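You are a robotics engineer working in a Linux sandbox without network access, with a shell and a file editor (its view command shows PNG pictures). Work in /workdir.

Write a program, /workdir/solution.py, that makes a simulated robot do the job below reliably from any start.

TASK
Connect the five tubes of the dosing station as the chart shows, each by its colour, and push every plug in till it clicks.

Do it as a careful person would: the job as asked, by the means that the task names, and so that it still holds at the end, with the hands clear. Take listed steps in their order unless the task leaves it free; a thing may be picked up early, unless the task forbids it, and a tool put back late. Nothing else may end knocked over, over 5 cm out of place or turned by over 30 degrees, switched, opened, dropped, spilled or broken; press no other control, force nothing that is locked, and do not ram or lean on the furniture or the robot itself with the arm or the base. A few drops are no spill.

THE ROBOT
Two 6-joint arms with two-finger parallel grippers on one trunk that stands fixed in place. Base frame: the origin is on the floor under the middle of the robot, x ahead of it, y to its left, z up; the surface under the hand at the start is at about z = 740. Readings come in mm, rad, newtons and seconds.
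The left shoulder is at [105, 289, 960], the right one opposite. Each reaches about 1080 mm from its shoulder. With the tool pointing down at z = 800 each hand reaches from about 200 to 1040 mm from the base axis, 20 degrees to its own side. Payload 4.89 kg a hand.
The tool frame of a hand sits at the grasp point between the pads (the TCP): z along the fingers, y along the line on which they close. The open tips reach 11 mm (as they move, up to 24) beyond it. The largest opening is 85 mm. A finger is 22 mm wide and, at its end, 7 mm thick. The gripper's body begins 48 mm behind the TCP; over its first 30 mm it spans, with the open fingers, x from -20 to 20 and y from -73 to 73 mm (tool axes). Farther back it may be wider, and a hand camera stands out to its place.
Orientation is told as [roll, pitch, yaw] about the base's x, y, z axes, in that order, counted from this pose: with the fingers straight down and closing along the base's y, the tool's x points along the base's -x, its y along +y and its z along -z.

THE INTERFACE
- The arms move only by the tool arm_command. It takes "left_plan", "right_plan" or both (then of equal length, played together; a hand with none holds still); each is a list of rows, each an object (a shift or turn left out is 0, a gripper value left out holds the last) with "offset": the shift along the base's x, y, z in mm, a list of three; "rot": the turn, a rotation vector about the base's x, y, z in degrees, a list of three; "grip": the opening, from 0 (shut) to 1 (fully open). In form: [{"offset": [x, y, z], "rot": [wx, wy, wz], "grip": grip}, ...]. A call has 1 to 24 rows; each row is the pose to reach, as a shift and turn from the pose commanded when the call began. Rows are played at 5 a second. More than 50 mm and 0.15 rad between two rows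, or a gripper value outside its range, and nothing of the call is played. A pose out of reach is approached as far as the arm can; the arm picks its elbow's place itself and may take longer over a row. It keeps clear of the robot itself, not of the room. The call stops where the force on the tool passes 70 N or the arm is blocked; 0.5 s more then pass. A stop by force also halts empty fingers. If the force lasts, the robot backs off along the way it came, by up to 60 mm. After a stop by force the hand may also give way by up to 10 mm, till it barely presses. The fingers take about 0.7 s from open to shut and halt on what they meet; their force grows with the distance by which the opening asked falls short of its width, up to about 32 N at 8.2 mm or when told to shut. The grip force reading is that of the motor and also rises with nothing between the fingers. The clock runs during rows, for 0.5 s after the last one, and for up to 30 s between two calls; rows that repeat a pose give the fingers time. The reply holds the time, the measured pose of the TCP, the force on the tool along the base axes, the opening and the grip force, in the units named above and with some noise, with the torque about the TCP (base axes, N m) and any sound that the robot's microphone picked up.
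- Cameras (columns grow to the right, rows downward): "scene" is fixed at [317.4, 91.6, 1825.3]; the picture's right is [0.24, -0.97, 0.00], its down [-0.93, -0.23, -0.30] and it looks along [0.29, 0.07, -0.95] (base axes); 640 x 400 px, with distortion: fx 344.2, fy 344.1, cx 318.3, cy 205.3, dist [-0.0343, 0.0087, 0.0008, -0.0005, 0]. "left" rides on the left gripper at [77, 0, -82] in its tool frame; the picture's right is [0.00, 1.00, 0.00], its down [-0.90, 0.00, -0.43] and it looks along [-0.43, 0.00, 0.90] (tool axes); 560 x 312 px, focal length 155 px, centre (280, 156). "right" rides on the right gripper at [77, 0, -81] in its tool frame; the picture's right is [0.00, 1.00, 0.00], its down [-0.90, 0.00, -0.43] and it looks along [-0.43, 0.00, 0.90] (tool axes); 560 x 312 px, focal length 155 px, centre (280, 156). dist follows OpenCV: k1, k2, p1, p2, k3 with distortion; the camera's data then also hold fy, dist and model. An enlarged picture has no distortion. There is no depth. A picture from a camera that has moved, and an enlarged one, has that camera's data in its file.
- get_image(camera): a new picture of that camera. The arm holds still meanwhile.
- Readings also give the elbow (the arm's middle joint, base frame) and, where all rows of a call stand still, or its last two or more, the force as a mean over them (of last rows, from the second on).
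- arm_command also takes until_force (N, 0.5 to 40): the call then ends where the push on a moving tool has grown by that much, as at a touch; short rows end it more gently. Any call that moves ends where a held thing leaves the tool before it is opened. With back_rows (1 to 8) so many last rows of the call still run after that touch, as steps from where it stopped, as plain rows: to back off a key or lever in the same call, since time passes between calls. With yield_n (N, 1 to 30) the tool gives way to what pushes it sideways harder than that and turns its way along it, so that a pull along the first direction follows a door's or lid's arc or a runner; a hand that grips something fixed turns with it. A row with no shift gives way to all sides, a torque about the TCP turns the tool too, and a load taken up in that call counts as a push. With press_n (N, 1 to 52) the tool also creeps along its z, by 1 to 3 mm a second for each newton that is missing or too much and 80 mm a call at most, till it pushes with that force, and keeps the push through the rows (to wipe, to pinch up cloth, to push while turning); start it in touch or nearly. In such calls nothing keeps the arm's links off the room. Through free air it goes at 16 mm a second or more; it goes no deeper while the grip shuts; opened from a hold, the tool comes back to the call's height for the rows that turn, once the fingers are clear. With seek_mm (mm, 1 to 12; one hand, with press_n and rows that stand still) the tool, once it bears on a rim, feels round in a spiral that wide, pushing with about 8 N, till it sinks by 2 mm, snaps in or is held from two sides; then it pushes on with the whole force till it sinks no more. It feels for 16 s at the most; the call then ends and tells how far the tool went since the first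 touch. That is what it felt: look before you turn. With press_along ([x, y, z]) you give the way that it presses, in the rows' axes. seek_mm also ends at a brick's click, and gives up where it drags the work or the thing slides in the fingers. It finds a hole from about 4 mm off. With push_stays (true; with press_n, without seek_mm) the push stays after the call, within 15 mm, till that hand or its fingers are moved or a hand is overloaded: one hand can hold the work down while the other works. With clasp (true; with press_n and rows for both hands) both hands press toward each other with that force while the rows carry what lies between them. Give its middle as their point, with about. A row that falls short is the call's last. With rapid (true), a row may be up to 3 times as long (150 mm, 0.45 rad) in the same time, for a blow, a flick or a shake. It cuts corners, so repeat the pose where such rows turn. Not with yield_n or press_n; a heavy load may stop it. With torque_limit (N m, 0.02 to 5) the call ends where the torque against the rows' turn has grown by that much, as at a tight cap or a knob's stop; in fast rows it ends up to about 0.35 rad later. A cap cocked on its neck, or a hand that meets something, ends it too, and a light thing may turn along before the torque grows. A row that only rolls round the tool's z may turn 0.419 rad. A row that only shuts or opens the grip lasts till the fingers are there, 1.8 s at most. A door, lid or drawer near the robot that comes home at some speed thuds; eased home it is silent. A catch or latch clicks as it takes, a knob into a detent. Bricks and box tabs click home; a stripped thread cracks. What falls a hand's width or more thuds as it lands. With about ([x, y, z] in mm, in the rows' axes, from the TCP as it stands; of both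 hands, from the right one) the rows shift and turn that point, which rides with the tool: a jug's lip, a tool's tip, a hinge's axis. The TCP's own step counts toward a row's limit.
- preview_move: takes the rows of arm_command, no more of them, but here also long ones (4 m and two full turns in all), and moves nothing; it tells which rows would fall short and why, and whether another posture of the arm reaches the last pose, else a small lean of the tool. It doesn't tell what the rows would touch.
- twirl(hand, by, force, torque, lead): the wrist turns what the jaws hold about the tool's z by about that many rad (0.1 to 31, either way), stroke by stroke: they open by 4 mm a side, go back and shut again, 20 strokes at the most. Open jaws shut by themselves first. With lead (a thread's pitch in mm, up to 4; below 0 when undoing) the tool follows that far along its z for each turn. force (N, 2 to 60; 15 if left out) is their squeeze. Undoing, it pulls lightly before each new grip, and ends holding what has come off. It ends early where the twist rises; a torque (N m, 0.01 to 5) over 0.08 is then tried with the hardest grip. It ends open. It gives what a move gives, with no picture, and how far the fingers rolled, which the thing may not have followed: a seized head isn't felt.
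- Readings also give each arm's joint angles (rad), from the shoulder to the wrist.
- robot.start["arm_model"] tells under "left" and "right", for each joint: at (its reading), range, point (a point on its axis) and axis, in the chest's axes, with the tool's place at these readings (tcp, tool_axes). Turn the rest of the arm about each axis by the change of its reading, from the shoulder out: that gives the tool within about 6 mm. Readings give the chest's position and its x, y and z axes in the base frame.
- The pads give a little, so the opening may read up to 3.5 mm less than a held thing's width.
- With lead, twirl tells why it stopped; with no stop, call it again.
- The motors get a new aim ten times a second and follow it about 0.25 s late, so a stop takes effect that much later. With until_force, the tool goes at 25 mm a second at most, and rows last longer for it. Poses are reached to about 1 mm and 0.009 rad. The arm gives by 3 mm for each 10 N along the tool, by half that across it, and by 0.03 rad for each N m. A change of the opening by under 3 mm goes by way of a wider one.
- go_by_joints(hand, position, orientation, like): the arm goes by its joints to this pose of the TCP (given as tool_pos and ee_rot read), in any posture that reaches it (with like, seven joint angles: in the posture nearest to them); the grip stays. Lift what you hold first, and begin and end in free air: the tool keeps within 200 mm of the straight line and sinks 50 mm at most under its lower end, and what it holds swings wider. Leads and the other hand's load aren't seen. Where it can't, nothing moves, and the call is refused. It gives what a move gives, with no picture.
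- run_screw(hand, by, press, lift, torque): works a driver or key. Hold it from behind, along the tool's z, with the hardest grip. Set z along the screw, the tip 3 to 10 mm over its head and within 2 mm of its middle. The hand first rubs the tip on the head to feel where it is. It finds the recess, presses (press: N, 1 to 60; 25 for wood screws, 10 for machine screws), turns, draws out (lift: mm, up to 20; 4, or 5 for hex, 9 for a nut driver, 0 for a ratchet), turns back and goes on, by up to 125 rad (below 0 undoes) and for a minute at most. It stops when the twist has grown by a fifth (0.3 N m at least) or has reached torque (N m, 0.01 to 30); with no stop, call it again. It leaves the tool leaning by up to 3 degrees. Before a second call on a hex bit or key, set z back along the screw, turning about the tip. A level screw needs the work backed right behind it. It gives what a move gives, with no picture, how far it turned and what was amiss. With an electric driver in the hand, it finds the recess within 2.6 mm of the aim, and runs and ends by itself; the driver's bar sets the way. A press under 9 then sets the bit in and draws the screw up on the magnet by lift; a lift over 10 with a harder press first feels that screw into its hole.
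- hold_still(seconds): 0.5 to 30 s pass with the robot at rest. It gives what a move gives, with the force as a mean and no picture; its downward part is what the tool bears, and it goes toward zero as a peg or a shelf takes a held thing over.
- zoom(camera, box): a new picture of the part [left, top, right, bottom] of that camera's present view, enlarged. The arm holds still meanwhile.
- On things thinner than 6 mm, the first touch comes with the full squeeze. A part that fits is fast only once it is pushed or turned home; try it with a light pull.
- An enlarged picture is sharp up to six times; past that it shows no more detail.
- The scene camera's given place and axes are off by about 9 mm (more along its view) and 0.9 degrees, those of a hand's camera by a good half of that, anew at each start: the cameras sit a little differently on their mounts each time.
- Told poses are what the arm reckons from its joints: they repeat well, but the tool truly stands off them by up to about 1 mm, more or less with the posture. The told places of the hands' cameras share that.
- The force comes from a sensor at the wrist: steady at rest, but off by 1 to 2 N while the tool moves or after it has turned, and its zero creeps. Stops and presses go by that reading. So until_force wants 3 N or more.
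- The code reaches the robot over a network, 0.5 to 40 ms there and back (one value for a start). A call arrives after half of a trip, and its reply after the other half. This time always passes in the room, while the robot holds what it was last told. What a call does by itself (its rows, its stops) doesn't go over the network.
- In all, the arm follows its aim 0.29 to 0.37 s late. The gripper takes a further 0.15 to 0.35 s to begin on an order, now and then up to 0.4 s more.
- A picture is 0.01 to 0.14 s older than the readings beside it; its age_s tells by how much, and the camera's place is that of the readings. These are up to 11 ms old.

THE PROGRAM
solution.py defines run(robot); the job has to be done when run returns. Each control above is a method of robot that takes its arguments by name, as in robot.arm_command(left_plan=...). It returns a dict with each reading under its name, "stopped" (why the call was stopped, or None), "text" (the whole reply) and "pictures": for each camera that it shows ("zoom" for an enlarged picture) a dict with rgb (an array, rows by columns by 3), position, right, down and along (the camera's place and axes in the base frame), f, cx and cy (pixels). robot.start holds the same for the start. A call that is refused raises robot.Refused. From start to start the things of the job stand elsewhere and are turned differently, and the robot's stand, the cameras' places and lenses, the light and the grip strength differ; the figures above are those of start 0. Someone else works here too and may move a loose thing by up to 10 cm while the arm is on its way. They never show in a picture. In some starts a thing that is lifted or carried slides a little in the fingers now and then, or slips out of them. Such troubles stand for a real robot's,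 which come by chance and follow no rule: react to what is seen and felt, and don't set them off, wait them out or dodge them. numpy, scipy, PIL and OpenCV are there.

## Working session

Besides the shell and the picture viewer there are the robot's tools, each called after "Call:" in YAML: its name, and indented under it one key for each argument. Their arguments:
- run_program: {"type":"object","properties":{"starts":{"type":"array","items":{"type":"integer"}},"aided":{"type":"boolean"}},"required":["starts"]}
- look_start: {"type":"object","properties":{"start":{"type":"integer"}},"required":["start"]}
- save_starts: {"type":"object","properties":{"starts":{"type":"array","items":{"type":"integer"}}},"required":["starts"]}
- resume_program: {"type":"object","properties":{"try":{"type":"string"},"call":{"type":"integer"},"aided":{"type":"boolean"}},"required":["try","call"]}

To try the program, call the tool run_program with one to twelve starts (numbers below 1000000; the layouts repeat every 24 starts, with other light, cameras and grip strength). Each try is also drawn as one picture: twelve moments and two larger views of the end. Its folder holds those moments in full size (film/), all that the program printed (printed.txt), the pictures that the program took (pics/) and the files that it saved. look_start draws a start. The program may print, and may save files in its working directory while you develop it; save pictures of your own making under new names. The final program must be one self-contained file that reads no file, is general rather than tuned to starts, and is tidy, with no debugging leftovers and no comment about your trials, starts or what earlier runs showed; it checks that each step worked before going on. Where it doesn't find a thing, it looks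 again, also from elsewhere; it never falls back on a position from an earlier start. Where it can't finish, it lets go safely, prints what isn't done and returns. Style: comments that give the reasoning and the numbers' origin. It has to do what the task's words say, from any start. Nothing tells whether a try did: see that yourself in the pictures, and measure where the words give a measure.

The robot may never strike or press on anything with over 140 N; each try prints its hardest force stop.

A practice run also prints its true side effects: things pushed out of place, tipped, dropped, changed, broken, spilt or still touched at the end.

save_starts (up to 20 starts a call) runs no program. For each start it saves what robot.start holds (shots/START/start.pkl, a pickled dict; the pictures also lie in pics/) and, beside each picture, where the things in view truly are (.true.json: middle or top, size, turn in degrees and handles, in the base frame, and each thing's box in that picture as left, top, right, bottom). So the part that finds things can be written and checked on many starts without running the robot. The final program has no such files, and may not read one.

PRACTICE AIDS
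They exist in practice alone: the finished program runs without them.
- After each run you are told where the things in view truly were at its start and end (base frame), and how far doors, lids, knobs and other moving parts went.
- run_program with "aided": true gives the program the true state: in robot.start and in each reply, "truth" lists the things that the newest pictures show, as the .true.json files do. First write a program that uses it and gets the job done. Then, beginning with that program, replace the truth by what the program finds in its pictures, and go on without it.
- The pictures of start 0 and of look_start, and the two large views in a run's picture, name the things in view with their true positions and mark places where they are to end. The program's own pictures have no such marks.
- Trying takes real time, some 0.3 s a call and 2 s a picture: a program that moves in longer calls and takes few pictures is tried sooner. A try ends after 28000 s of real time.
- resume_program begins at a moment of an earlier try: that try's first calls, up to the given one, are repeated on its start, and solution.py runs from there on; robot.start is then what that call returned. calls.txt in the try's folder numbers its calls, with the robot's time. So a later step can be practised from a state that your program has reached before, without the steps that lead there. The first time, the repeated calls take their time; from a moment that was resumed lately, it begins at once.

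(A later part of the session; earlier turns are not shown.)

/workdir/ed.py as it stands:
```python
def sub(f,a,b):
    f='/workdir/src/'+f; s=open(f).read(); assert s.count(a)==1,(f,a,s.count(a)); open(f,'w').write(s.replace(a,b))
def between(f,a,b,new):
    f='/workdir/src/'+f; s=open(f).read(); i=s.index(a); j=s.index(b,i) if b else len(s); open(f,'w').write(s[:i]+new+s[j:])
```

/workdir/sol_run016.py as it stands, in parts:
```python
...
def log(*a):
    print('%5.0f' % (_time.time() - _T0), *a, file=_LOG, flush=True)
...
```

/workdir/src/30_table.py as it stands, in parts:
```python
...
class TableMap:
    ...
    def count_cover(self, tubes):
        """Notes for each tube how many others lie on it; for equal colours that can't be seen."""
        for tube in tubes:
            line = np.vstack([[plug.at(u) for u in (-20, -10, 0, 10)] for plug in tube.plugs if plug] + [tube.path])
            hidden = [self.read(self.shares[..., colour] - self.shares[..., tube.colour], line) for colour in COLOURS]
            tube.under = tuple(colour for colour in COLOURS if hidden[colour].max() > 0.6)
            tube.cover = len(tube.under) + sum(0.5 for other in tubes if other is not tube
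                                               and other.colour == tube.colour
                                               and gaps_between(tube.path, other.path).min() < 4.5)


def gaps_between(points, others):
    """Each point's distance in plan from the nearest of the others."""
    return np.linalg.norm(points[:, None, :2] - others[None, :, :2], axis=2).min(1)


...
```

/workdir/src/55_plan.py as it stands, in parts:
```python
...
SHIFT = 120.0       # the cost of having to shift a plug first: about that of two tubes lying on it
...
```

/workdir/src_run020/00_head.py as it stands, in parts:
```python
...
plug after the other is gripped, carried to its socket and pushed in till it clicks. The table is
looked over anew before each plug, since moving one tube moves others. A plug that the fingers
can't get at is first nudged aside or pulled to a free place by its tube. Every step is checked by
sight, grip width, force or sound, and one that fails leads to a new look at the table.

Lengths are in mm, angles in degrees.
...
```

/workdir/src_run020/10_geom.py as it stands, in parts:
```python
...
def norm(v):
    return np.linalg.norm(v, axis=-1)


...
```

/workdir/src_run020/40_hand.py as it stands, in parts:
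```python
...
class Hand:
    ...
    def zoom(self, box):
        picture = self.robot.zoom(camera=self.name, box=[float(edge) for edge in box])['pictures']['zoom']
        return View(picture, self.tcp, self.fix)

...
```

Call:
run_program:
  starts: [221,222,224,227,231,232,233,239,216,219,220,223]

```text
start 221: the program ran to its end; ended at 623 s after 321 calls; force stops 0; side effects: none; picture: runs/021_start221/film.png
truly, at the start (base frame, mm): blue tube middle [642.0, 281.0, 745.0]; blue plug middle [623.0, 468.0, 748.0], turned 6.0 degrees; blue plug middle [659.0, 95.0, 748.0], turned 6.0 degrees; blue tube middle [573.0, 240.0, 745.0]; blue plug middle [579.0, 428.0, 748.0], turned -1.0 degrees; blue plug middle [570.0, 53.0, 748.0], turned -1.0 degrees; white tube middle [468.0, 184.0, 745.0]; white plug middle [463.0, 371.0, 748.0], turned 1.0 degrees; white plug middle [462.0, -4.0, 748.0], turned -4.0 degrees; yellow tube middle [653.0, -12.0, 745.0]; yellow plug middle [624.0, 173.0, 748.0], turned 9.0 degrees; yellow plug middle [684.0, -197.0, 748.0], turned 9.0 degrees; yellow tube middle [483.0, 6.0, 745.0]; yellow plug middle [459.0, 192.0, 748.0], turned 8.0 degrees; yellow plug middle [501.0, -181.0, 748.0], turned 6.0 degrees; developer can middle [799.0, 473.0, 851.0], turned -89.0 degrees
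truly, at the end (base frame, mm): blue tube middle [620.0, 412.0, 771.0]; blue plug middle [707.0, 472.0, 790.0], turned -89.0 degrees; blue plug middle [728.0, 380.0, 790.0], turned 90.0 degrees; blue tube middle [638.0, 228.0, 773.0]; blue plug middle [728.0, 320.0, 790.0], turned -90.0 degrees; blue plug middle [728.0, 128.0, 790.0], turned 90.0 degrees; white tube middle [633.0, 144.0, 774.0]; white plug middle [727.0, 225.0, 790.0], turned -90.0 degrees; white plug middle [727.0, 72.0, 790.0], turned 90.0 degrees; yellow tube middle [625.0, -156.0, 771.0]; yellow plug middle [727.0, -121.0, 790.0], turned -90.0 degrees; yellow plug middle [719.0, -216.0, 790.0], turned 85.0 degrees; yellow tube middle [629.0, -30.0, 770.0]; yellow plug middle [727.0, 16.0, 790.0], turned -90.0 degrees; yellow plug middle [727.0, -61.0, 790.0], turned 90.0 degrees
All five tubes are connected.

start 222: the program ran to its end; ended at 536 s after 292 calls; force stops 0; side effects: none; picture: runs/021_start222/film.png
truly, at the start (base frame, mm): blue tube middle [662.0, 295.0, 745.0]; blue plug middle [650.0, 482.0, 748.0], turned 4.0 degrees; blue plug middle [673.0, 108.0, 748.0], turned 4.0 degrees; blue tube middle [541.0, 296.0, 745.0]; blue plug middle [511.0, 481.0, 748.0], turned 10.0 degrees; blue plug middle [573.0, 112.0, 748.0], turned 10.0 degrees; white tube middle [540.0, 96.0, 745.0]; white plug middle [516.0, 282.0, 748.0], turned 7.0 degrees; white plug middle [563.0, -90.0, 748.0], turned 7.0 degrees; yellow tube middle [609.0, 6.0, 745.0]; yellow plug middle [601.0, 193.0, 748.0], turned 3.0 degrees; yellow plug middle [618.0, -182.0, 748.0], turned 3.0 degrees; yellow tube middle [494.0, -53.0, 745.0]; yellow plug middle [523.0, 133.0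, 748.0], turned -9.0 degrees; yellow plug middle [464.0, -238.0, 748.0], turned -9.0 degrees; gum can middle [819.0, -215.0, 851.0], turned -90.0 degrees
truly, at the end (base frame, mm): blue tube middle [625.0, 421.0, 771.0]; blue plug middle [720.0, 478.0, 790.0], turned -92.0 degrees; blue plug middle [726.0, 377.0, 790.0], turned 90.0 degrees; blue tube middle [637.0, 227.0, 771.0]; blue plug middle [727.0, 317.0, 790.0], turned -89.0 degrees; blue plug middle [727.0, 128.0, 790.0], turned 90.0 degrees; white tube middle [633.0, 142.0, 774.0]; white plug middle [728.0, 225.0, 790.0], turned -90.0 degrees; white plug middle [727.0, 71.0, 790.0], turned 91.0 degrees; yellow tube middle [628.0, -15.0, 772.0]; yellow plug middle [727.0, 16.0, 790.0], turned -90.0 degrees; yellow plug middle [726.0, -61.0, 790.0], turned 90.0 degrees; yellow tube middle [629.0, -175.0, 771.0]; yellow plug middle [727.0, -121.0, 790.0], turned -89.0 degrees; yellow plug middle [726.0, -215.0, 790.0], turned 90.0 degrees
All five tubes are connected.

start 224: the program ran to its end; ended at 673 s after 353 calls; force stops 0; side effects: none; picture: runs/021_start224/film.png
truly, at the start (base frame, mm): blue tube middle [657.0, 245.0, 745.0]; blue plug middle [637.0, 431.0, 748.0], turned 6.0 degrees; blue plug middle [675.0, 58.0, 748.0], turned 6.0 degrees; blue tube middle [581.0, 317.0, 745.0]; blue plug middle [590.0, 504.0, 748.0], turned -3.0 degrees; blue plug middle [573.0, 129.0, 748.0], turned -3.0 degrees; white tube middle [593.0, 132.0, 745.0]; white plug middle [619.0, 318.0, 748.0], turned -8.0 degrees; white plug middle [568.0, -54.0, 748.0], turned -8.0 degrees; yellow tube middle [596.0, -18.0, 745.0]; yellow plug middle [628.0, 166.0, 748.0],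 turned -14.0 degrees; yellow plug middle [576.0, -205.0, 748.0], turned -6.0 degrees; yellow tube middle [515.0, 59.0, 745.0]; yellow plug middle [522.0, 246.0, 748.0], turned -2.0 degrees; yellow plug middle [508.0, -129.0, 748.0], turned -2.0 degrees; water can middle [764.0, 222.0, 851.0], turned -89.0 degrees
truly, at the end (base frame, mm): blue tube middle [637.0, 219.0, 774.0]; blue plug middle [728.0, 320.0, 790.0], turned -90.0 degrees; blue plug middle [728.0, 128.0, 790.0], turned 90.0 degrees; blue tube middle [622.0, 426.0, 771.0]; blue plug middle [715.0, 470.0, 790.0], turned -86.0 degrees; blue plug middle [728.0, 380.0, 790.0], turned 90.0 degrees; white tube middle [608.0, 131.0, 772.0]; white plug middle [672.0, 221.0, 790.0], turned -89.0 degrees; white plug middle [727.0, 72.0, 790.0], turned 90.0 degrees; yellow tube middle [612.0, -148.0, 770.0]; yellow plug middle [727.0, -121.0, 790.0], turned -90.0 degrees; yellow plug middle [688.0, -213.0, 790.0], turned 87.0 degrees; yellow tube middle [629.0, -30.0, 771.0]; yellow plug middle [727.0, 16.0, 790.0], turned -90.0 degrees; yellow plug middle [727.0, -61.0, 790.0], turned 90.0 degrees
All five tubes are connected.

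start 227: the program ran to its end; ended at 685 s after 350 calls; force stops 0; side effects: none; picture: runs/021_start227/film.png
truly, at the start (base frame, mm): blue tube middle [542.0, 183.0, 745.0]; blue plug middle [653.0, 316.0, 748.0], turned -23.0 degrees; blue plug middle [388.0, 129.0, 703.0], turned -91.0 degrees; blue tube middle [592.0, 167.0, 747.0]; blue plug middle [567.0, 351.0, 748.0], turned 8.0 degrees; blue plug middle [656.0, -8.0, 748.0], turned 27.0 degrees; white tube middle [501.0, 244.0, 745.0]; white plug middle [528.0, 429.0, 748.0], turned -8.0 degrees; white plug middle [475.0, 58.0, 748.0], turned -6.0 degrees; yellow tube middle [636.0, -43.0, 749.0]; yellow plug middle [693.0, 135.0, 748.0], turned -21.0 degrees; yellow plug middle [596.0, -226.0, 748.0], turned -11.0 degrees; yellow tube middle [558.0, 68.0, 747.0]; yellow plug middle [589.0, 251.0, 749.0], turned -24.0 degrees; yellow plug middle [569.0, -118.0, 748.0], turned 8.0 degrees; gum pump middle [819.0, -91.0, 796.0], turned -90.0 degrees
truly, at the end (base frame, mm): blue tube middle [630.0, 416.0, 770.0]; blue plug middle [728.0, 475.0, 790.0], turned -90.0 degrees; blue plug middle [726.0, 380.0, 790.0], turned 90.0 degrees; blue tube middle [637.0, 228.0, 772.0]; blue plug middle [727.0, 320.0, 790.0], turned -90.0 degrees; blue plug middle [727.0, 128.0, 790.0], turned 90.0 degrees; white tube middle [632.0, 144.0, 774.0]; white plug middle [728.0, 225.0, 790.0], turned -90.0 degrees; white plug middle [727.0, 72.0, 790.0], turned 90.0 degrees; yellow tube middle [629.0, -160.0, 773.0]; yellow plug middle [727.0, -121.0, 790.0], turned -90.0 degrees; yellow plug middle [727.0, -215.0, 790.0], turned 90.0 degrees; yellow tube middle [629.0, -29.0, 770.0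]; yellow plug middle [727.0, 16.0, 790.0], turned -90.0 degrees; yellow plug middle [727.0, -61.0, 790.0], turned 90.0 degrees
All five tubes are connected.

start 231: the program ran to its end; ended at 787 s after 407 calls; force stops 0; side effects: none; picture: runs/021_start231/film.png
truly, at the start (base frame, mm): blue tube middle [723.0, 358.0, 745.0]; blue plug middle [705.0, 545.0, 748.0], turned 5.0 degrees; blue plug middle [740.0, 171.0, 748.0], turned 5.0 degrees; blue tube middle [677.0, 220.0, 746.0]; blue plug middle [673.0, 407.0, 748.0], turned 6.0 degrees; blue plug middle [650.0, 36.0, 748.0], turned -15.0 degrees; white tube middle [558.0, 124.0, 746.0]; white plug middle [555.0, 311.0, 748.0], turned -1.0 degrees; white plug middle [594.0, -57.0, 749.0], turned 24.0 degrees; yellow tube middle [692.0, 98.0, 745.0]; yellow plug middle [652.0, 281.0, 748.0], turned 13.0 degrees; yellow plug middle [734.0, -85.0, 748.0], turned 12.0 degrees; yellow tube middle [562.0, 19.0, 745.0]; yellow plug middle [592.0, 204.0, 748.0], turned -10.0 degrees; yellow plug middle [530.0, -166.0, 748.0], turned -8.0 degrees; developer pump middle [870.0, 400.0, 796.0], turned -90.0 degrees
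truly, at the end (base frame, mm): blue tube middle [675.0, 460.0, 770.0]; blue plug middle [766.0, 519.0, 790.0], turned -85.0 degrees; blue plug middle [778.0, 430.0, 790.0], turned 90.0 degrees; blue tube middle [687.0, 278.0, 773.0]; blue plug middle [777.0, 370.0, 790.0], turned -90.0 degrees; blue plug middle [777.0, 178.0, 790.0], turned 90.0 degrees; white tube middle [682.0, 190.0, 774.0]; white plug middle [776.0, 271.0, 790.0], turned -89.0 degrees; white plug middle [778.0, 122.0, 790.0], turned 90.0 degrees; yellow tube middle [679.0, 33.0, 770.0]; yellow plug middle [778.0, 66.0, 790.0], turned -91.0 degrees; yellow plug middle [776.0, -11.0, 790.0], turned 90.0 degrees; yellow tube middle [675.0, -125.0, 771.0]; yellow plug middle [777.0, -71.0, 790.0], turned -90.0 degrees; yellow plug middle [768.0, -171.0, 790.0], turned 88.0 degrees
All five tubes are connected.

start 232: the program ran to its end; ended at 752 s after 394 calls; force stops 0; side effects: none; picture: runs/021_start232/film.png
truly, at the start (base frame, mm): blue tube middle [674.0, 347.0, 745.0]; blue plug middle [696.0, 534.0, 748.0], turned -7.0 degrees; blue plug middle [650.0, 161.0, 748.0], turned -7.0 degrees; blue tube middle [580.0, 246.0, 745.0]; blue plug middle [588.0, 433.0, 748.0], turned -2.0 degrees; blue plug middle [575.0, 58.0, 748.0], turned -2.0 degrees; white tube middle [550.0, 118.0, 745.0]; white plug middle [512.0, 301.0, 748.0], turned 12.0 degrees; white plug middle [582.0, -66.0, 748.0], turned 11.0 degrees; yellow tube middle [660.0, 83.0, 745.0]; yellow plug middle [617.0, 266.0, 748.0], turned 13.0 degrees; yellow plug middle [704.0, -99.0, 748.0], turned 13.0 degrees; yellow tube middle [504.0, 23.0, 745.0]; yellow plug middle [448.0, 202.0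, 748.0], turned 19.0 degrees; yellow plug middle [542.0, -160.0, 748.0], turned 8.0 degrees; gum can middle [797.0, -214.0, 851.0], turned -89.0 degrees
truly, at the end (base frame, mm): blue tube middle [626.0, 416.0, 770.0]; blue plug middle [719.0, 482.0, 790.0], turned -81.0 degrees; blue plug middle [728.0, 380.0, 790.0], turned 90.0 degrees; blue tube middle [638.0, 229.0, 773.0]; blue plug middle [728.0, 320.0, 790.0], turned -90.0 degrees; blue plug middle [727.0, 128.0, 790.0], turned 90.0 degrees; white tube middle [624.0, 139.0, 772.0]; white plug middle [709.0, 223.0, 790.0], turned -90.0 degrees; white plug middle [727.0, 72.0, 790.0], turned 90.0 degrees; yellow tube middle [629.0, -16.0, 771.0]; yellow plug middle [727.0, 16.0, 790.0], turned -90.0 degrees; yellow plug middle [727.0, -61.0, 790.0], turned 90.0 degrees; yellow tube middle [618.0, -171.0, 772.0]; yellow plug middle [727.0, -121.0, 790.0], turned -90.0 degrees; yellow plug middle [705.0, -216.0, 790.0], turned 91.0 degrees
All five tubes are connected.

start 233: the program ran to its end; ended at 630 s after 325 calls; force stops 0; side effects: none; picture: runs/021_start233/film.png
truly, at the start (base frame, mm): blue tube middle [639.0, 234.0, 745.0]; blue plug middle [662.0, 420.0, 748.0], turned -7.0 degrees; blue plug middle [615.0, 48.0, 748.0], turned -7.0 degrees; blue tube middle [501.0, 358.0, 745.0]; blue plug middle [508.0, 545.0, 748.0], turned 1.0 degrees; blue plug middle [456.0, 180.0, 748.0], turned -26.0 degrees; white tube middle [544.0, 272.0, 745.0]; white plug middle [577.0, 457.0, 748.0], turned -11.0 degrees; white plug middle [508.0, 88.0, 748.0], turned -14.0 degrees; yellow tube middle [582.0, 130.0, 745.0]; yellow plug middle [628.0, 312.0, 748.0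], turned -14.0 degrees; yellow plug middle [539.0, -52.0, 748.0], turned -14.0 degrees; yellow tube middle [437.0, 89.0, 745.0]; yellow plug middle [412.0, 275.0, 748.0], turned 7.0 degrees; yellow plug middle [460.0, -96.0, 748.0], turned 7.0 degrees; gum can middle [769.0, -165.0, 851.0], turned -90.0 degrees
truly, at the end (base frame, mm): blue tube middle [588.0, 267.0, 773.0]; blue plug middle [678.0, 370.0, 790.0], turned -90.0 degrees; blue plug middle [677.0, 173.0, 790.0], turned 91.0 degrees; blue tube middle [575.0, 482.0, 772.0]; blue plug middle [670.0, 530.0, 790.0], turned -86.0 degrees; blue plug middle [677.0, 430.0, 790.0], turned 90.0 degrees; white tube middle [583.0, 192.0, 775.0]; white plug middle [678.0, 275.0, 790.0], turned -90.0 degrees; white plug middle [678.0, 117.0, 790.0], turned 90.0 degrees; yellow tube middle [580.0, 33.0, 771.0]; yellow plug middle [678.0, 61.0, 790.0], turned -90.0 degrees; yellow plug middle [678.0, -11.0, 790.0], turned 90.0 degrees; yellow tube middle [578.0, -125.0, 772.0]; yellow plug middle [676.0, -71.0, 790.0], turned -90.0 degrees; yellow plug middle [676.0, -165.0, 790.0], turned 90.0 degrees
All five tubes are connected.

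start 239: the program ran to its end; ended at 639 s after 336 calls; force stops 0; side effects: none; picture: runs/021_start239/film.png
truly, at the start (base frame, mm): blue tube middle [641.0, 322.0, 745.0]; blue plug middle [615.0, 508.0, 748.0], turned 8.0 degrees; blue plug middle [665.0, 136.0, 748.0], turned 8.0 degrees; blue tube middle [568.0, 170.0, 745.0]; blue plug middle [547.0, 356.0, 748.0], turned 15.0 degrees; blue plug middle [559.0, -16.0, 748.0], turned -7.0 degrees; white tube middle [468.0, 37.0, 745.0]; white plug middle [460.0, 225.0, 748.0], turned 2.0 degrees; white plug middle [474.0, -150.0, 748.0], turned 2.0 degrees; yellow tube middle [598.0, -9.0, 745.0]; yellow plug middle [614.0, 178.0, 748.0], turned -5.0 degrees; yellow plug middle [584.0, -196.0, 748.0], turned -5.0 degrees; yellow tube middle [582.0, 124.0, 749.0]; yellow plug middle [490.0, 277.0, 748.0], turned 45.0 degrees; yellow plug middle [584.0, -56.0, 748.0], turned -18.0 degrees; gum can middle [807.0, -227.0, 851.0], turned -93.0 degrees
truly, at the end (base frame, mm): blue tube middle [630.0, 420.0, 770.0]; blue plug middle [728.0, 475.0, 790.0], turned -90.0 degrees; blue plug middle [727.0, 380.0, 790.0], turned 90.0 degrees; blue tube middle [630.0, 232.0, 772.0]; blue plug middle [727.0, 320.0, 790.0], turned -90.0 degrees; blue plug middle [711.0, 130.0, 790.0], turned 90.0 degrees; white tube middle [624.0, 147.0, 775.0]; white plug middle [728.0, 225.0, 790.0], turned -90.0 degrees; white plug middle [712.0, 74.0, 790.0], turned 90.0 degrees; yellow tube middle [623.0, -160.0, 772.0]; yellow plug middle [726.0, -121.0, 790.0], turned -90.0 degrees; yellow plug middle [715.0, -222.0, 790.0], turned 87.0 degrees; yellow tube middle [622.0, -33.0, 771.0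]; yellow plug middle [712.0, 18.0, 790.0], turned -90.0 degrees; yellow plug middle [727.0, -61.0, 790.0], turned 90.0 degrees
All five tubes are connected.

start 216: the program ran to its end; ended at 687 s after 356 calls; force stops 0; side effects: none; picture: runs/021_start216/film.png
truly, at the start (base frame, mm): blue tube middle [620.0, 391.0, 745.0]; blue plug middle [600.0, 577.0, 748.0], turned 6.0 degrees; blue plug middle [638.0, 204.0, 748.0], turned 6.0 degrees; blue tube middle [654.0, 204.0, 745.0]; blue plug middle [662.0, 391.0, 748.0], turned -2.0 degrees; blue plug middle [649.0, 16.0, 748.0], turned -2.0 degrees; white tube middle [522.0, 163.0, 745.0]; white plug middle [546.0, 349.0, 748.0], turned -8.0 degrees; white plug middle [497.0, -23.0, 748.0], turned -8.0 degrees; yellow tube middle [585.0, -9.0, 745.0]; yellow plug middle [583.0, 179.0, 748.0], turned 1.0 degrees; yellow plug middle [589.0, -196.0, 748.0], turned 1.0 degrees; yellow tube middle [448.0, 27.0, 745.0]; yellow plug middle [464.0, 214.0, 748.0], turned -5.0 degrees; yellow plug middle [431.0, -160.0, 748.0], turned -5.0 degrees; gum can middle [741.0, -171.0, 851.0], turned -96.0 degrees
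truly, at the end (base frame, mm): blue tube middle [568.0, 469.0, 770.0]; blue plug middle [650.0, 531.0, 790.0], turned -92.0 degrees; blue plug middle [677.0, 430.0, 790.0], turned 90.0 degrees; blue tube middle [585.0, 270.0, 775.0]; blue plug middle [677.0, 370.0, 790.0], turned 91.0 degrees; blue plug middle [673.0, 175.0, 790.0], turned -88.0 degrees; white tube middle [580.0, 193.0, 778.0]; white plug middle [677.0, 275.0, 790.0], turned -90.0 degrees; white plug middle [674.0, 119.0, 790.0], turned 91.0 degrees; yellow tube middle [567.0, -98.0, 772.0]; yellow plug middle [677.0, -71.0, 790.0], turned -90.0 degrees; yellow plug middle [649.0, -162.0, 790.0], turned 84.0 degrees; yellow tube middle [578.0, 17.0, 770.0]; yellow plug middle [676.0, 63.0, 790.0], turned -89.0 degrees; yellow plug middle [676.0, -11.0, 790.0], turned 90.0 degrees
Looking again, since the tube caught on something or slipped out.
All five tubes are connected.

start 219: the program ran to its end; ended at 735 s after 370 calls; force stops 0; side effects: none; picture: runs/021_start219/film.png
truly, at the start (base frame, mm): blue tube middle [666.0, 237.0, 745.0]; blue plug middle [675.0, 425.0, 748.0], turned -3.0 degrees; blue plug middle [670.0, 50.0, 748.0], turned 4.0 degrees; blue tube middle [532.0, 214.0, 745.0]; blue plug middle [511.0, 400.0, 748.0], turned 7.0 degrees; blue plug middle [540.0, 28.0, 748.0], turned -4.0 degrees; white tube middle [483.0, 105.0, 745.0]; white plug middle [473.0, 293.0, 748.0], turned 3.0 degrees; white plug middle [493.0, -82.0, 748.0], turned 3.0 degrees; yellow tube middle [658.0, 0.0, 744.0]; yellow plug middle [679.0, 186.0, 748.0], turned -4.0 degrees; yellow plug middle [643.0, -187.0, 748.0], turned -5.0 degrees; yellow tube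 middle [558.0, -1.0, 745.0]; yellow plug middle [602.0, 181.0, 748.0], turned -15.0 degrees; yellow plug middle [507.0, -182.0, 748.0], turned -15.0 degrees; developer pump middle [812.0, 352.0, 796.0], turned -89.0 degrees
truly, at the end (base frame, mm): blue tube middle [625.0, 423.0, 773.0]; blue plug middle [728.0, 475.0, 790.0], turned -90.0 degrees; blue plug middle [719.0, 381.0, 790.0], turned 91.0 degrees; blue tube middle [634.0, 228.0, 773.0]; blue plug middle [720.0, 321.0, 790.0], turned -89.0 degrees; blue plug middle [728.0, 128.0, 790.0], turned 90.0 degrees; white tube middle [632.0, 143.0, 776.0]; white plug middle [727.0, 225.0, 790.0], turned -90.0 degrees; white plug middle [727.0, 72.0, 790.0], turned 90.0 degrees; yellow tube middle [629.0, -15.0, 771.0]; yellow plug middle [727.0, 16.0, 790.0], turned -90.0 degrees; yellow plug middle [728.0, -61.0, 790.0], turned 90.0 degrees; yellow tube middle [620.0, -157.0, 770.0]; yellow plug middle [727.0, -121.0, 790.0], turned -90.0 degrees; yellow plug middle [710.0, -208.0, 790.0], turned 79.0 degrees
All five tubes are connected.

start 220: the program ran to its end; ended at 739 s after 379 calls; force stops 0; side effects: none; picture: runs/021_start220/film.png
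truly, at the start (base frame, mm): blue tube middle [738.0, 329.0, 745.0]; blue plug middle [742.0, 517.0, 748.0], turned -1.0 degrees; blue plug middle [733.0, 142.0, 748.0], turned -1.0 degrees; blue tube middle [605.0, 355.0, 745.0]; blue plug middle [591.0, 542.0, 748.0], turned 4.0 degrees; blue plug middle [632.0, 169.0, 748.0], turned 11.0 degrees; white tube middle [606.0, 207.0, 745.0]; white plug middle [575.0, 392.0, 748.0], turned 10.0 degrees; white plug middle [637.0, 22.0, 748.0], turned 10.0 degrees; yellow tube middle [671.0, 118.0, 745.0]; yellow plug middle [651.0, 304.0, 748.0], turned 7.0 degrees; yellow plug middle [694.0, -68.0, 748.0], turned 7.0 degrees; yellow tube middle [599.0, 41.0, 745.0]; yellow plug middle [565.0, 225.0, 748.0], turned 10.0 degrees; yellow plug middle [632.0, -144.0, 748.0], turned 10.0 degrees; gum can middle [828.0, -121.0, 851.0], turned -95.0 degrees
truly, at the end (base frame, mm): blue tube middle [688.0, 320.0, 774.0]; blue plug middle [777.0, 420.0, 790.0], turned -90.0 degrees; blue plug middle [777.0, 228.0, 790.0], turned 90.0 degrees; blue tube middle [671.0, 534.0, 772.0]; blue plug middle [761.0, 583.0, 790.0], turned -90.0 degrees; blue plug middle [777.0, 480.0, 790.0], turned 90.0 degrees; white tube middle [682.0, 244.0, 776.0]; white plug middle [777.0, 325.0, 790.0], turned -90.0 degrees; white plug middle [777.0, 172.0, 790.0], turned 90.0 degrees; yellow tube middle [679.0, 85.0, 772.0]; yellow plug middle [777.0, 116.0, 790.0], turned -90.0 degrees; yellow plug middle [778.0, 39.0, 790.0], turned 90.0 degrees; yellow tube middle [659.0, -59.0, 772.0]; yellow plug middle [777.0, -21.0, 790.0], turned -90.0 degrees; yellow plug middle [736.0, -113.0, 790.0], turned 85.0 degrees
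All five tubes are connected.

start 223: the program ran to its end; ended at 624 s after 335 calls; force stops 0; side effects: none; picture: runs/021_start223/film.png
truly, at the start (base frame, mm): blue tube middle [674.0, 182.0, 748.0]; blue plug middle [691.0, 367.0, 748.0], turned -10.0 degrees; blue plug middle [700.0, 0.0, 749.0], turned 19.0 degrees; blue tube middle [551.0, 212.0, 745.0]; blue plug middle [535.0, 399.0, 748.0], turned 6.0 degrees; blue plug middle [566.0, 26.0, 748.0], turned 3.0 degrees; white tube middle [488.0, 90.0, 745.0]; white plug middle [509.0, 276.0, 748.0], turned -2.0 degrees; white plug middle [451.0, -94.0, 748.0], turned -13.0 degrees; yellow tube middle [637.0, -59.0, 745.0]; yellow plug middle [684.0, 122.0, 748.0], turned -12.0 degrees; yellow plug middle [598.0, -242.0, 748.0], turned -12.0 degrees; yellow tube middle [581.0, 21.0, 745.0]; yellow plug middle [598.0, 207.0, 748.0], turned -6.0 degrees; yellow plug middle [555.0, -165.0, 748.0], turned -8.0 degrees; gum can middle [815.0, -213.0, 851.0], turned -89.0 degrees
truly, at the end (base frame, mm): blue tube middle [634.0, 222.0, 773.0]; blue plug middle [727.0, 320.0, 790.0], turned -90.0 degrees; blue plug middle [722.0, 131.0, 790.0], turned 90.0 degrees; blue tube middle [615.0, 419.0, 772.0]; blue plug middle [700.0, 469.0, 790.0], turned -83.0 degrees; blue plug middle [727.0, 380.0, 790.0], turned 90.0 degrees; white tube middle [629.0, 146.0, 775.0]; white plug middle [727.0, 225.0, 790.0], turned -90.0 degrees; white plug middle [723.0, 75.0, 790.0], turned 90.0 degrees; yellow tube middle [628.0, -160.0, 770.0]; yellow plug middle [727.0, -121.0, 790.0], turned -90.0 degrees; yellow plug middle [723.0, -215.0, 790.0], turned 91.0 degrees; yellow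 tube middle [627.0, -30.0, 771.0]; yellow plug middle [722.0, 19.0, 790.0], turned -90.0 degrees; yellow plug middle [727.0, -61.0, 790.0], turned 90.0 degrees
All five tubes are connected.
```

```bash
cd /workdir
cat > ends.py <<'E'
from PIL import Image, ImageDraw
import glob,sys
runs=sorted(f for r in sys.argv[1:] for f in glob.glob('runs/%s_start*'%r))
W,H=400,110
o=Image.new('RGB',(3*W,(len(runs)+2)//3*H))
for n,r in enumerate(runs):
    fs=sorted(glob.glob(r+'/pics/*zoom.png'))[-2:]
    a,b=[Image.open(f) for f in fs]
    im=Image.new('RGB',(1090,312)); im.paste(a,(0,0)); im.paste(b,(530,0))
    im=im.crop((90,0,1030,260)).resize((W,H),Image.LANCZOS)
    ImageDraw.Draw(im).text((3,3),r[-3:],fill=(255,0,0))
    o.paste(im,((n%3)*W,(n//3)*H))
o.save('v/a.png')
E
python ends.py 021; python an.py 021 | head -12 | sed 's/<shift /</g; s/021_start//'; grep -n -B12 -A3 TROUBLE runs/021_start216/log.txt | cut -c1-190
```

```text
216 l:DcO l:DpI r:GcO r:GpI <131> l:WcO l:FR [!731 the tube caught on something or sl] l:FR l:FG l:GpO <228H> l:FD <80H> l:DpO
219 <63> l:DcO (seek 305) <98> CLINGS l:DpI (seek 499) r:GcO <9n> <6n> r:GpI r:FG <83H> r:GpO l:DpO (seek 1140) l:FD l:WcO (seek 1321) l:FR (seek 1413)
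220 l:DcO <73n> l:DpI (seek 374) <98H> l:FD (seek 516) <64H> l:DpO (seek 661) l:WcO (seek 750) l:FR (seek 846) r:GcO l:GpI (seek 1031) <85H> l:GpO <140H> <81> l:FG (seek 1405)
221 r:GcO r:GpI l:DcO l:DpI (seek 546) l:FD <73H> l:DpO l:GpO <76> l:FG l:FR l:WcO (seek 1222)
222 l:DcO l:DpI l:GpO l:FG l:FD l:DpO l:WcO l:FR r:GcO r:GpI
223 r:GcO <107> r:GpI l:DcO l:DpI l:DpO l:FD <55nH> l:GpO <85H> l:FG l:WcO l:FR
224 r:GcO <7n> r:GpI l:DcO l:DpI l:FD <125H> l:DpO l:GpO l:FG <157H> l:WcO <39> l:FR
227 l:DcO <92> l:DpI r:GcO r:GpI (seek 638) r:GpO <7n> r:FG l:FD <136H> l:DpO l:WcO <40> l:FR
231 l:DcO l:DpI l:FD <81H> l:DpO l:WcO l:FR <50H> l:GpO <206H> <9n> <124n> <39n> l:FG r:GcO <147H> CLINGS l:GpI
232 r:GcO r:GpI <129> l:DcO <116n> l:DpI <92H> l:GpO (seek 865) <7n> l:FG <4nH> l:FD <82H> l:DpO l:WcO <25n> l:FR
233 l:GpO l:FG (seek 397) r:GcO r:GpI l:FR l:WcO l:DcO l:DpI (seek 983) <83H> l:DpO <237H> l:FD
239 l:DcO <36> l:DpI r:GcO <9n> <6n> r:GpI r:GpO r:FG l:DpO l:FD l:WcO l:FR
243-  703 seen Plug(colour=1, middle=array([496.85,  -4.17, 748.47]), yaw=np.float64(-98.1183641275865), pitch=np.float64(0.15581742004874713), roll=np.float64(-0.3754939466965968), score=0.
244-  703    picture d036_lying
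245-  705     left 3 rows {'until_force': 8.0} t 357.2 [498.6   6.9 788.2 -97.9  10.2  -0.1] F [0.7 0.2 0. ] w 25.2  
246-  706     left 6 rows {'until_force': 8.0} t 359.0 [498.    2.9 766.7 -98.4  10.3   0. ] F [-0.5 -0.5  0.1] w 25.2  
247-  708     left 2 rows {} t 360.4 [498.    2.9 767.1 -98.4  10.3   0. ] F [-1.1 -0.6  1.2] w 18.8  
248-  708 roll 0 room 8.014944124439552
249-  710     left 7 rows {'until_force': 8.0} t 361.5 [497.8   3.1 770.7 -98.4  10.3   0. ] F [-0.6  1.3  5.3] w 17.2 stopped in row 1 (left hand): the force on the tool changed by as much 
250-  723     left 5 rows {'until_force': 8.0} t 368.1 [497.9   2.5 784.8 -98.4  10.3   0. ] F [ 0.7 -0.5 -0.6] w 17.2  
251-  725     left 4 rows {'until_force': 6} t 369.7 [498.    2.7 770.7 -98.4  10.2   0. ] F [-0.2 -0.2  1.4] w 17.2 stopped in row 4 (left hand): the force on the tool changed by as much as
252-  727     left 2 rows {} t 371.1 [498.    2.7 770.7 -98.4  10.2   0. ] F [-0.4  0.   0.9] w 27.6  
253-  729     left 2 rows {} t 372.1 [499.5  15.4 840.1 -98.4  10.3   0. ] F [-0.6  0.1  0.3] w 27.6  
254-  731     left 2 rows {} t 373.8 [499.4  15.3 840.1 -98.4  10.3   0. ] F [-0.8  0.4  0.1] w 0.0  
255:  731 TROUBLE the tube caught on something or slipped out
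256-  735     left 18 rows {} t 378.0 [594.2 118.4 867.5   0.1  29.9   0.1] F [ 1.2 -3.5 -1.9] w 85.2  
257-  736 scan FEED [684.9 118.8 790. ] 0.9
258-  738     left 7 rows {} t 380.3 [ 546.3  183.9 1108.5   -0.     0.2   -0.1] F [ 1.6 -3.7 -3.9] w 85.2  
```

View /workdir/v/a.png

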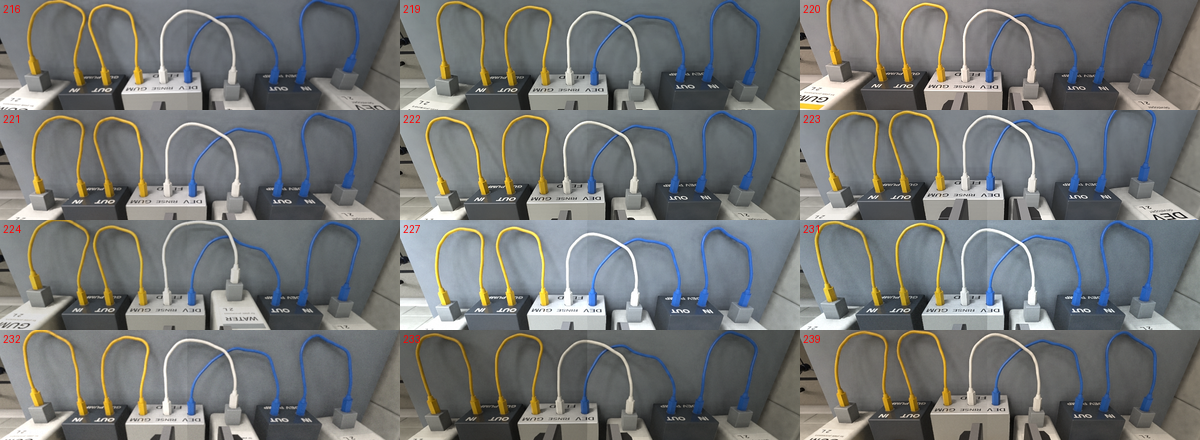

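```bash
cd /workdir && for s in 219 231; do grep -B9 -A7 CLINGS runs/021_start$s/log.txt | grep -v picture | cut -c1-140; echo; done; python - <<'E'
import re,glob,numpy as np
for d in sorted(glob.glob('runs/021_start*')):
    m=0;inshift=False
    for l in open(d+'/log.txt'):
        if ' SHIFT ' in l: inshift=True
        if 'dump' in l: inshift=False
        f=re.search(r'F \[(.*?)\]',l)
        if f and inshift: m=max(m,np.linalg.norm(np.array(f[1].split(),float)))
    print(d[-3:],round(m,1),end='; ')
E
```

```text
  334     left 12 rows {} t 163.3 [642.  255.6 834.6 -67.9  -0.1   0. ] F [-0.1  4.8  0.9] w 27.9  
  338     left 5 rows {'until_force': 8.0} t 165.8 [641.7 256.  787.  -67.9  -0.1   0.1] F [0.2 0.5 0.1] w 27.9  
  341     left 6 rows {'until_force': 8.0} t 167.7 [641.8 256.  765.5 -67.9  -0.1   0.1] F [ 0.3 -0.5 -0.3] w 27.9  
  346     left 2 rows {} t 170.0 [641.8 256.1 765.5 -67.9   0.3  -0.2] F [ 0.  -0.2 -0.6] w 6.8  
  360     left 7 rows {'until_force': 8.0} t 176.0 [597.  315.7 827.3 -93.1   0.1   0.1] F [ 0.3  1.7 -0.7] w 6.8  
  371     left 12 rows {'until_force': 6} t 179.1 [596.6 315.9 768.6 -93.1   0.1   0. ] F [-0.5 -0.2 -0.1] w 6.8  
  374     left 2 rows {} t 180.6 [596.6 315.8 768.5 -93.1   0.1   0. ] F [-0.1 -0.6  0.5] w 27.9  
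  376     left 2 rows {} t 181.6 [596.8 315.6 839.2 -93.1   0.1   0.1] F [ 0.3  0.1 -0.3] w 27.9  
  380     left 2 rows {} t 183.3 [596.8 315.5 839.3 -93.1   0.1   0.1] F [-0.2  0.3 -0.4] w 4.4  
  380 CLINGS
  385     left 2 rows {'until_force': 8.0} t 185.5 [614.4 292.  814.7 -83.4  -0.   -0.2] F [-0.1 -0.7  0.4] w 4.4  
  393     left 10 rows {'until_force': 6} t 188.2 [614.6 292.2 769.3 -83.4  -0.   -0.1] F [0.4 0.5 0.7] w 4.4  
  398     left 2 rows {} t 190.1 [614.6 292.2 769.4 -83.4  -0.   -0.2] F [0.9 0.3 0.2] w 44.5  
  400     left 2 rows {} t 191.1 [614.6 292.5 839.  -83.4  -0.   -0.1] F [ 0.   0.1 -0.7] w 44.5  
  401     left 2 rows {} t 192.8 [614.8 292.4 839.4 -83.4  -0.   -0.1] F [-0.4 -0.1 -1. ] w 0.0  
  405     left 13 rows {} t 196.1 [ 598.3  133.5 1108.1    0.1   -0.1    0.2] F [ 0.6 -4.6  0.5] w 0.0  
  408    dump d011_survey

 1368     right 5 rows {'until_force': 8.0} t 688.5 [638.4 -40.4 786.8 110.   -0.1  -0.3] F [ 0.1 -0.2  0.2] w 28.1  
 1369     right 6 rows {'until_force': 8.0} t 690.5 [637.9 -41.3 765.4 110.   -0.1  -0.2] F [-0.3 -0.3  0.2] w 28.1  
 1372     right 2 rows {} t 692.0 [638.  -41.3 765.4 110.    0.3   0.1] F [ 0.  -0.1 -0.2] w 4.8  
 1381     right 6 rows {'until_force': 8.0} t 695.7 [610.3 -87.5 786.8 145.6  -0.3  -0.2] F [-0.6  0.   0.4] w 5.3  
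 1387     right 3 rows {'until_force': 8.0} t 697.7 [ 592.5 -115.8  789.8  166.8   -0.     0.1] F [-0.4  0.2  0.1] w 5.3  
 1392     right 5 rows {'until_force': 6} t 699.4 [ 592.6 -115.7  768.9  166.8   -0.     0.1] F [-0.5 -0.1  0.2] w 5.3  
 1395     right 2 rows {} t 701.0 [ 592.7 -115.7  768.9  166.8   -0.     0.1] F [-0.2 -0.5  0.1] w 28.1  
 1398     right 2 rows {} t 702.1 [ 592.3 -115.6  838.3  166.8   -0.     0.1] F [-0.4 -0.2 -0.6] w 28.1  
 1402     right 2 rows {} t 703.8 [ 592.4 -115.6  838.4  166.8   -0.     0.1] F [-0.4 -0.3 -0.5] w 4.8  
 1402 CLINGS
 1409     right 4 rows {'until_force': 8.0} t 706.2 [611.3 -85.4 815.1 144.1   0.2   0.4] F [-0.6 -0.3  0.1] w 4.8  
 1418     right 10 rows {'until_force': 6} t 708.9 [611.1 -85.3 768.9 144.1   0.2   0.3] F [-0.1  0.8  0.3] w 4.8  
 1423     right 2 rows {} t 710.7 [611.1 -85.3 768.9 144.1   0.2   0.3] F [0.3 0.9 0.2] w 44.9  
 1426     right 2 rows {} t 711.8 [611.3 -85.  839.1 144.1  -0.    0.1] F [ 0.1  0.6 -0.8] w 44.9  
 1431     right 2 rows {} t 713.7 [611.3 -84.9 839.2 144.1  -0.    0.1] F [-0.2  1.  -0.4] w 4.8  
 1438     right 5 rows {'until_force': 8.0} t 716.7 [637.8 -40.8 815.  109.7  -0.1   0.1] F [0.  0.1 0.1] w 4.8  
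 1446     right 10 rows {'until_force': 6} t 719.4 [637.9 -40.9 769.4 109.7  -0.1   0.2] F [-0.1 -0.1  0.9] w 4.8  

216 7.6; 219 6.3; 220 7.0; 221 3.6; 222 0; 223 7.0; 224 4.8; 227 2.6; 231 5.7; 232 5.2; 233 5.8; 239 2.7; 
```

```bash
cd /workdir && python - <<'E'
from ed import *
sub('00_head.py','''A plug that the fingers
can't get at is first nudged aside or pulled to a free place by its tube. Every step is checked by
sight, grip width, force or sound, and one that fails leads to a new look at the table.''','''A plug that the fingers
can't get at, or that would come up through a finished loop, is first nudged aside or pulled to a
free place by its tube. Every step is checked by sight, grip width, force or sound, and one that
fails leads to a new look at the table.''')
between('30_table.py','''            tube.cover = len(tube.under)''','''

def gaps_between''','''            alike = [other for other in tubes if other is not tube and other.colour == tube.colour]
            tube.cover = len(tube.under) + sum(0.5 for other in alike
                                               if gaps_between(tube.path, other.path).min() < 4.5)
''')
E
python build.py final && cp solution.py sol_final2.py && awk 'length>120{print FILENAME": "FNR}' solution.py; grep -n -E "DBG|log\(|open\(|show\(|dump\(" solution.py | grep -v "np.log"; python -m pyflakes solution.py 2>&1 | head; diff sol_final1.py solution.py | grep '^>' | cut -c3- | sed -n '1,200p' | grep -n -E "SHIFT =|HOOKED =" ; cp -r src src_final2
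```

```text
1733 lines
python3.13: No module named pyflakes
16:SHIFT = 120.0       # the cost of having to shift a plug first: about that of two tubes lying on it
17:HOOKED = 400.0      # the cost of hooking two tubes into each other: more than that of any sound shift
```

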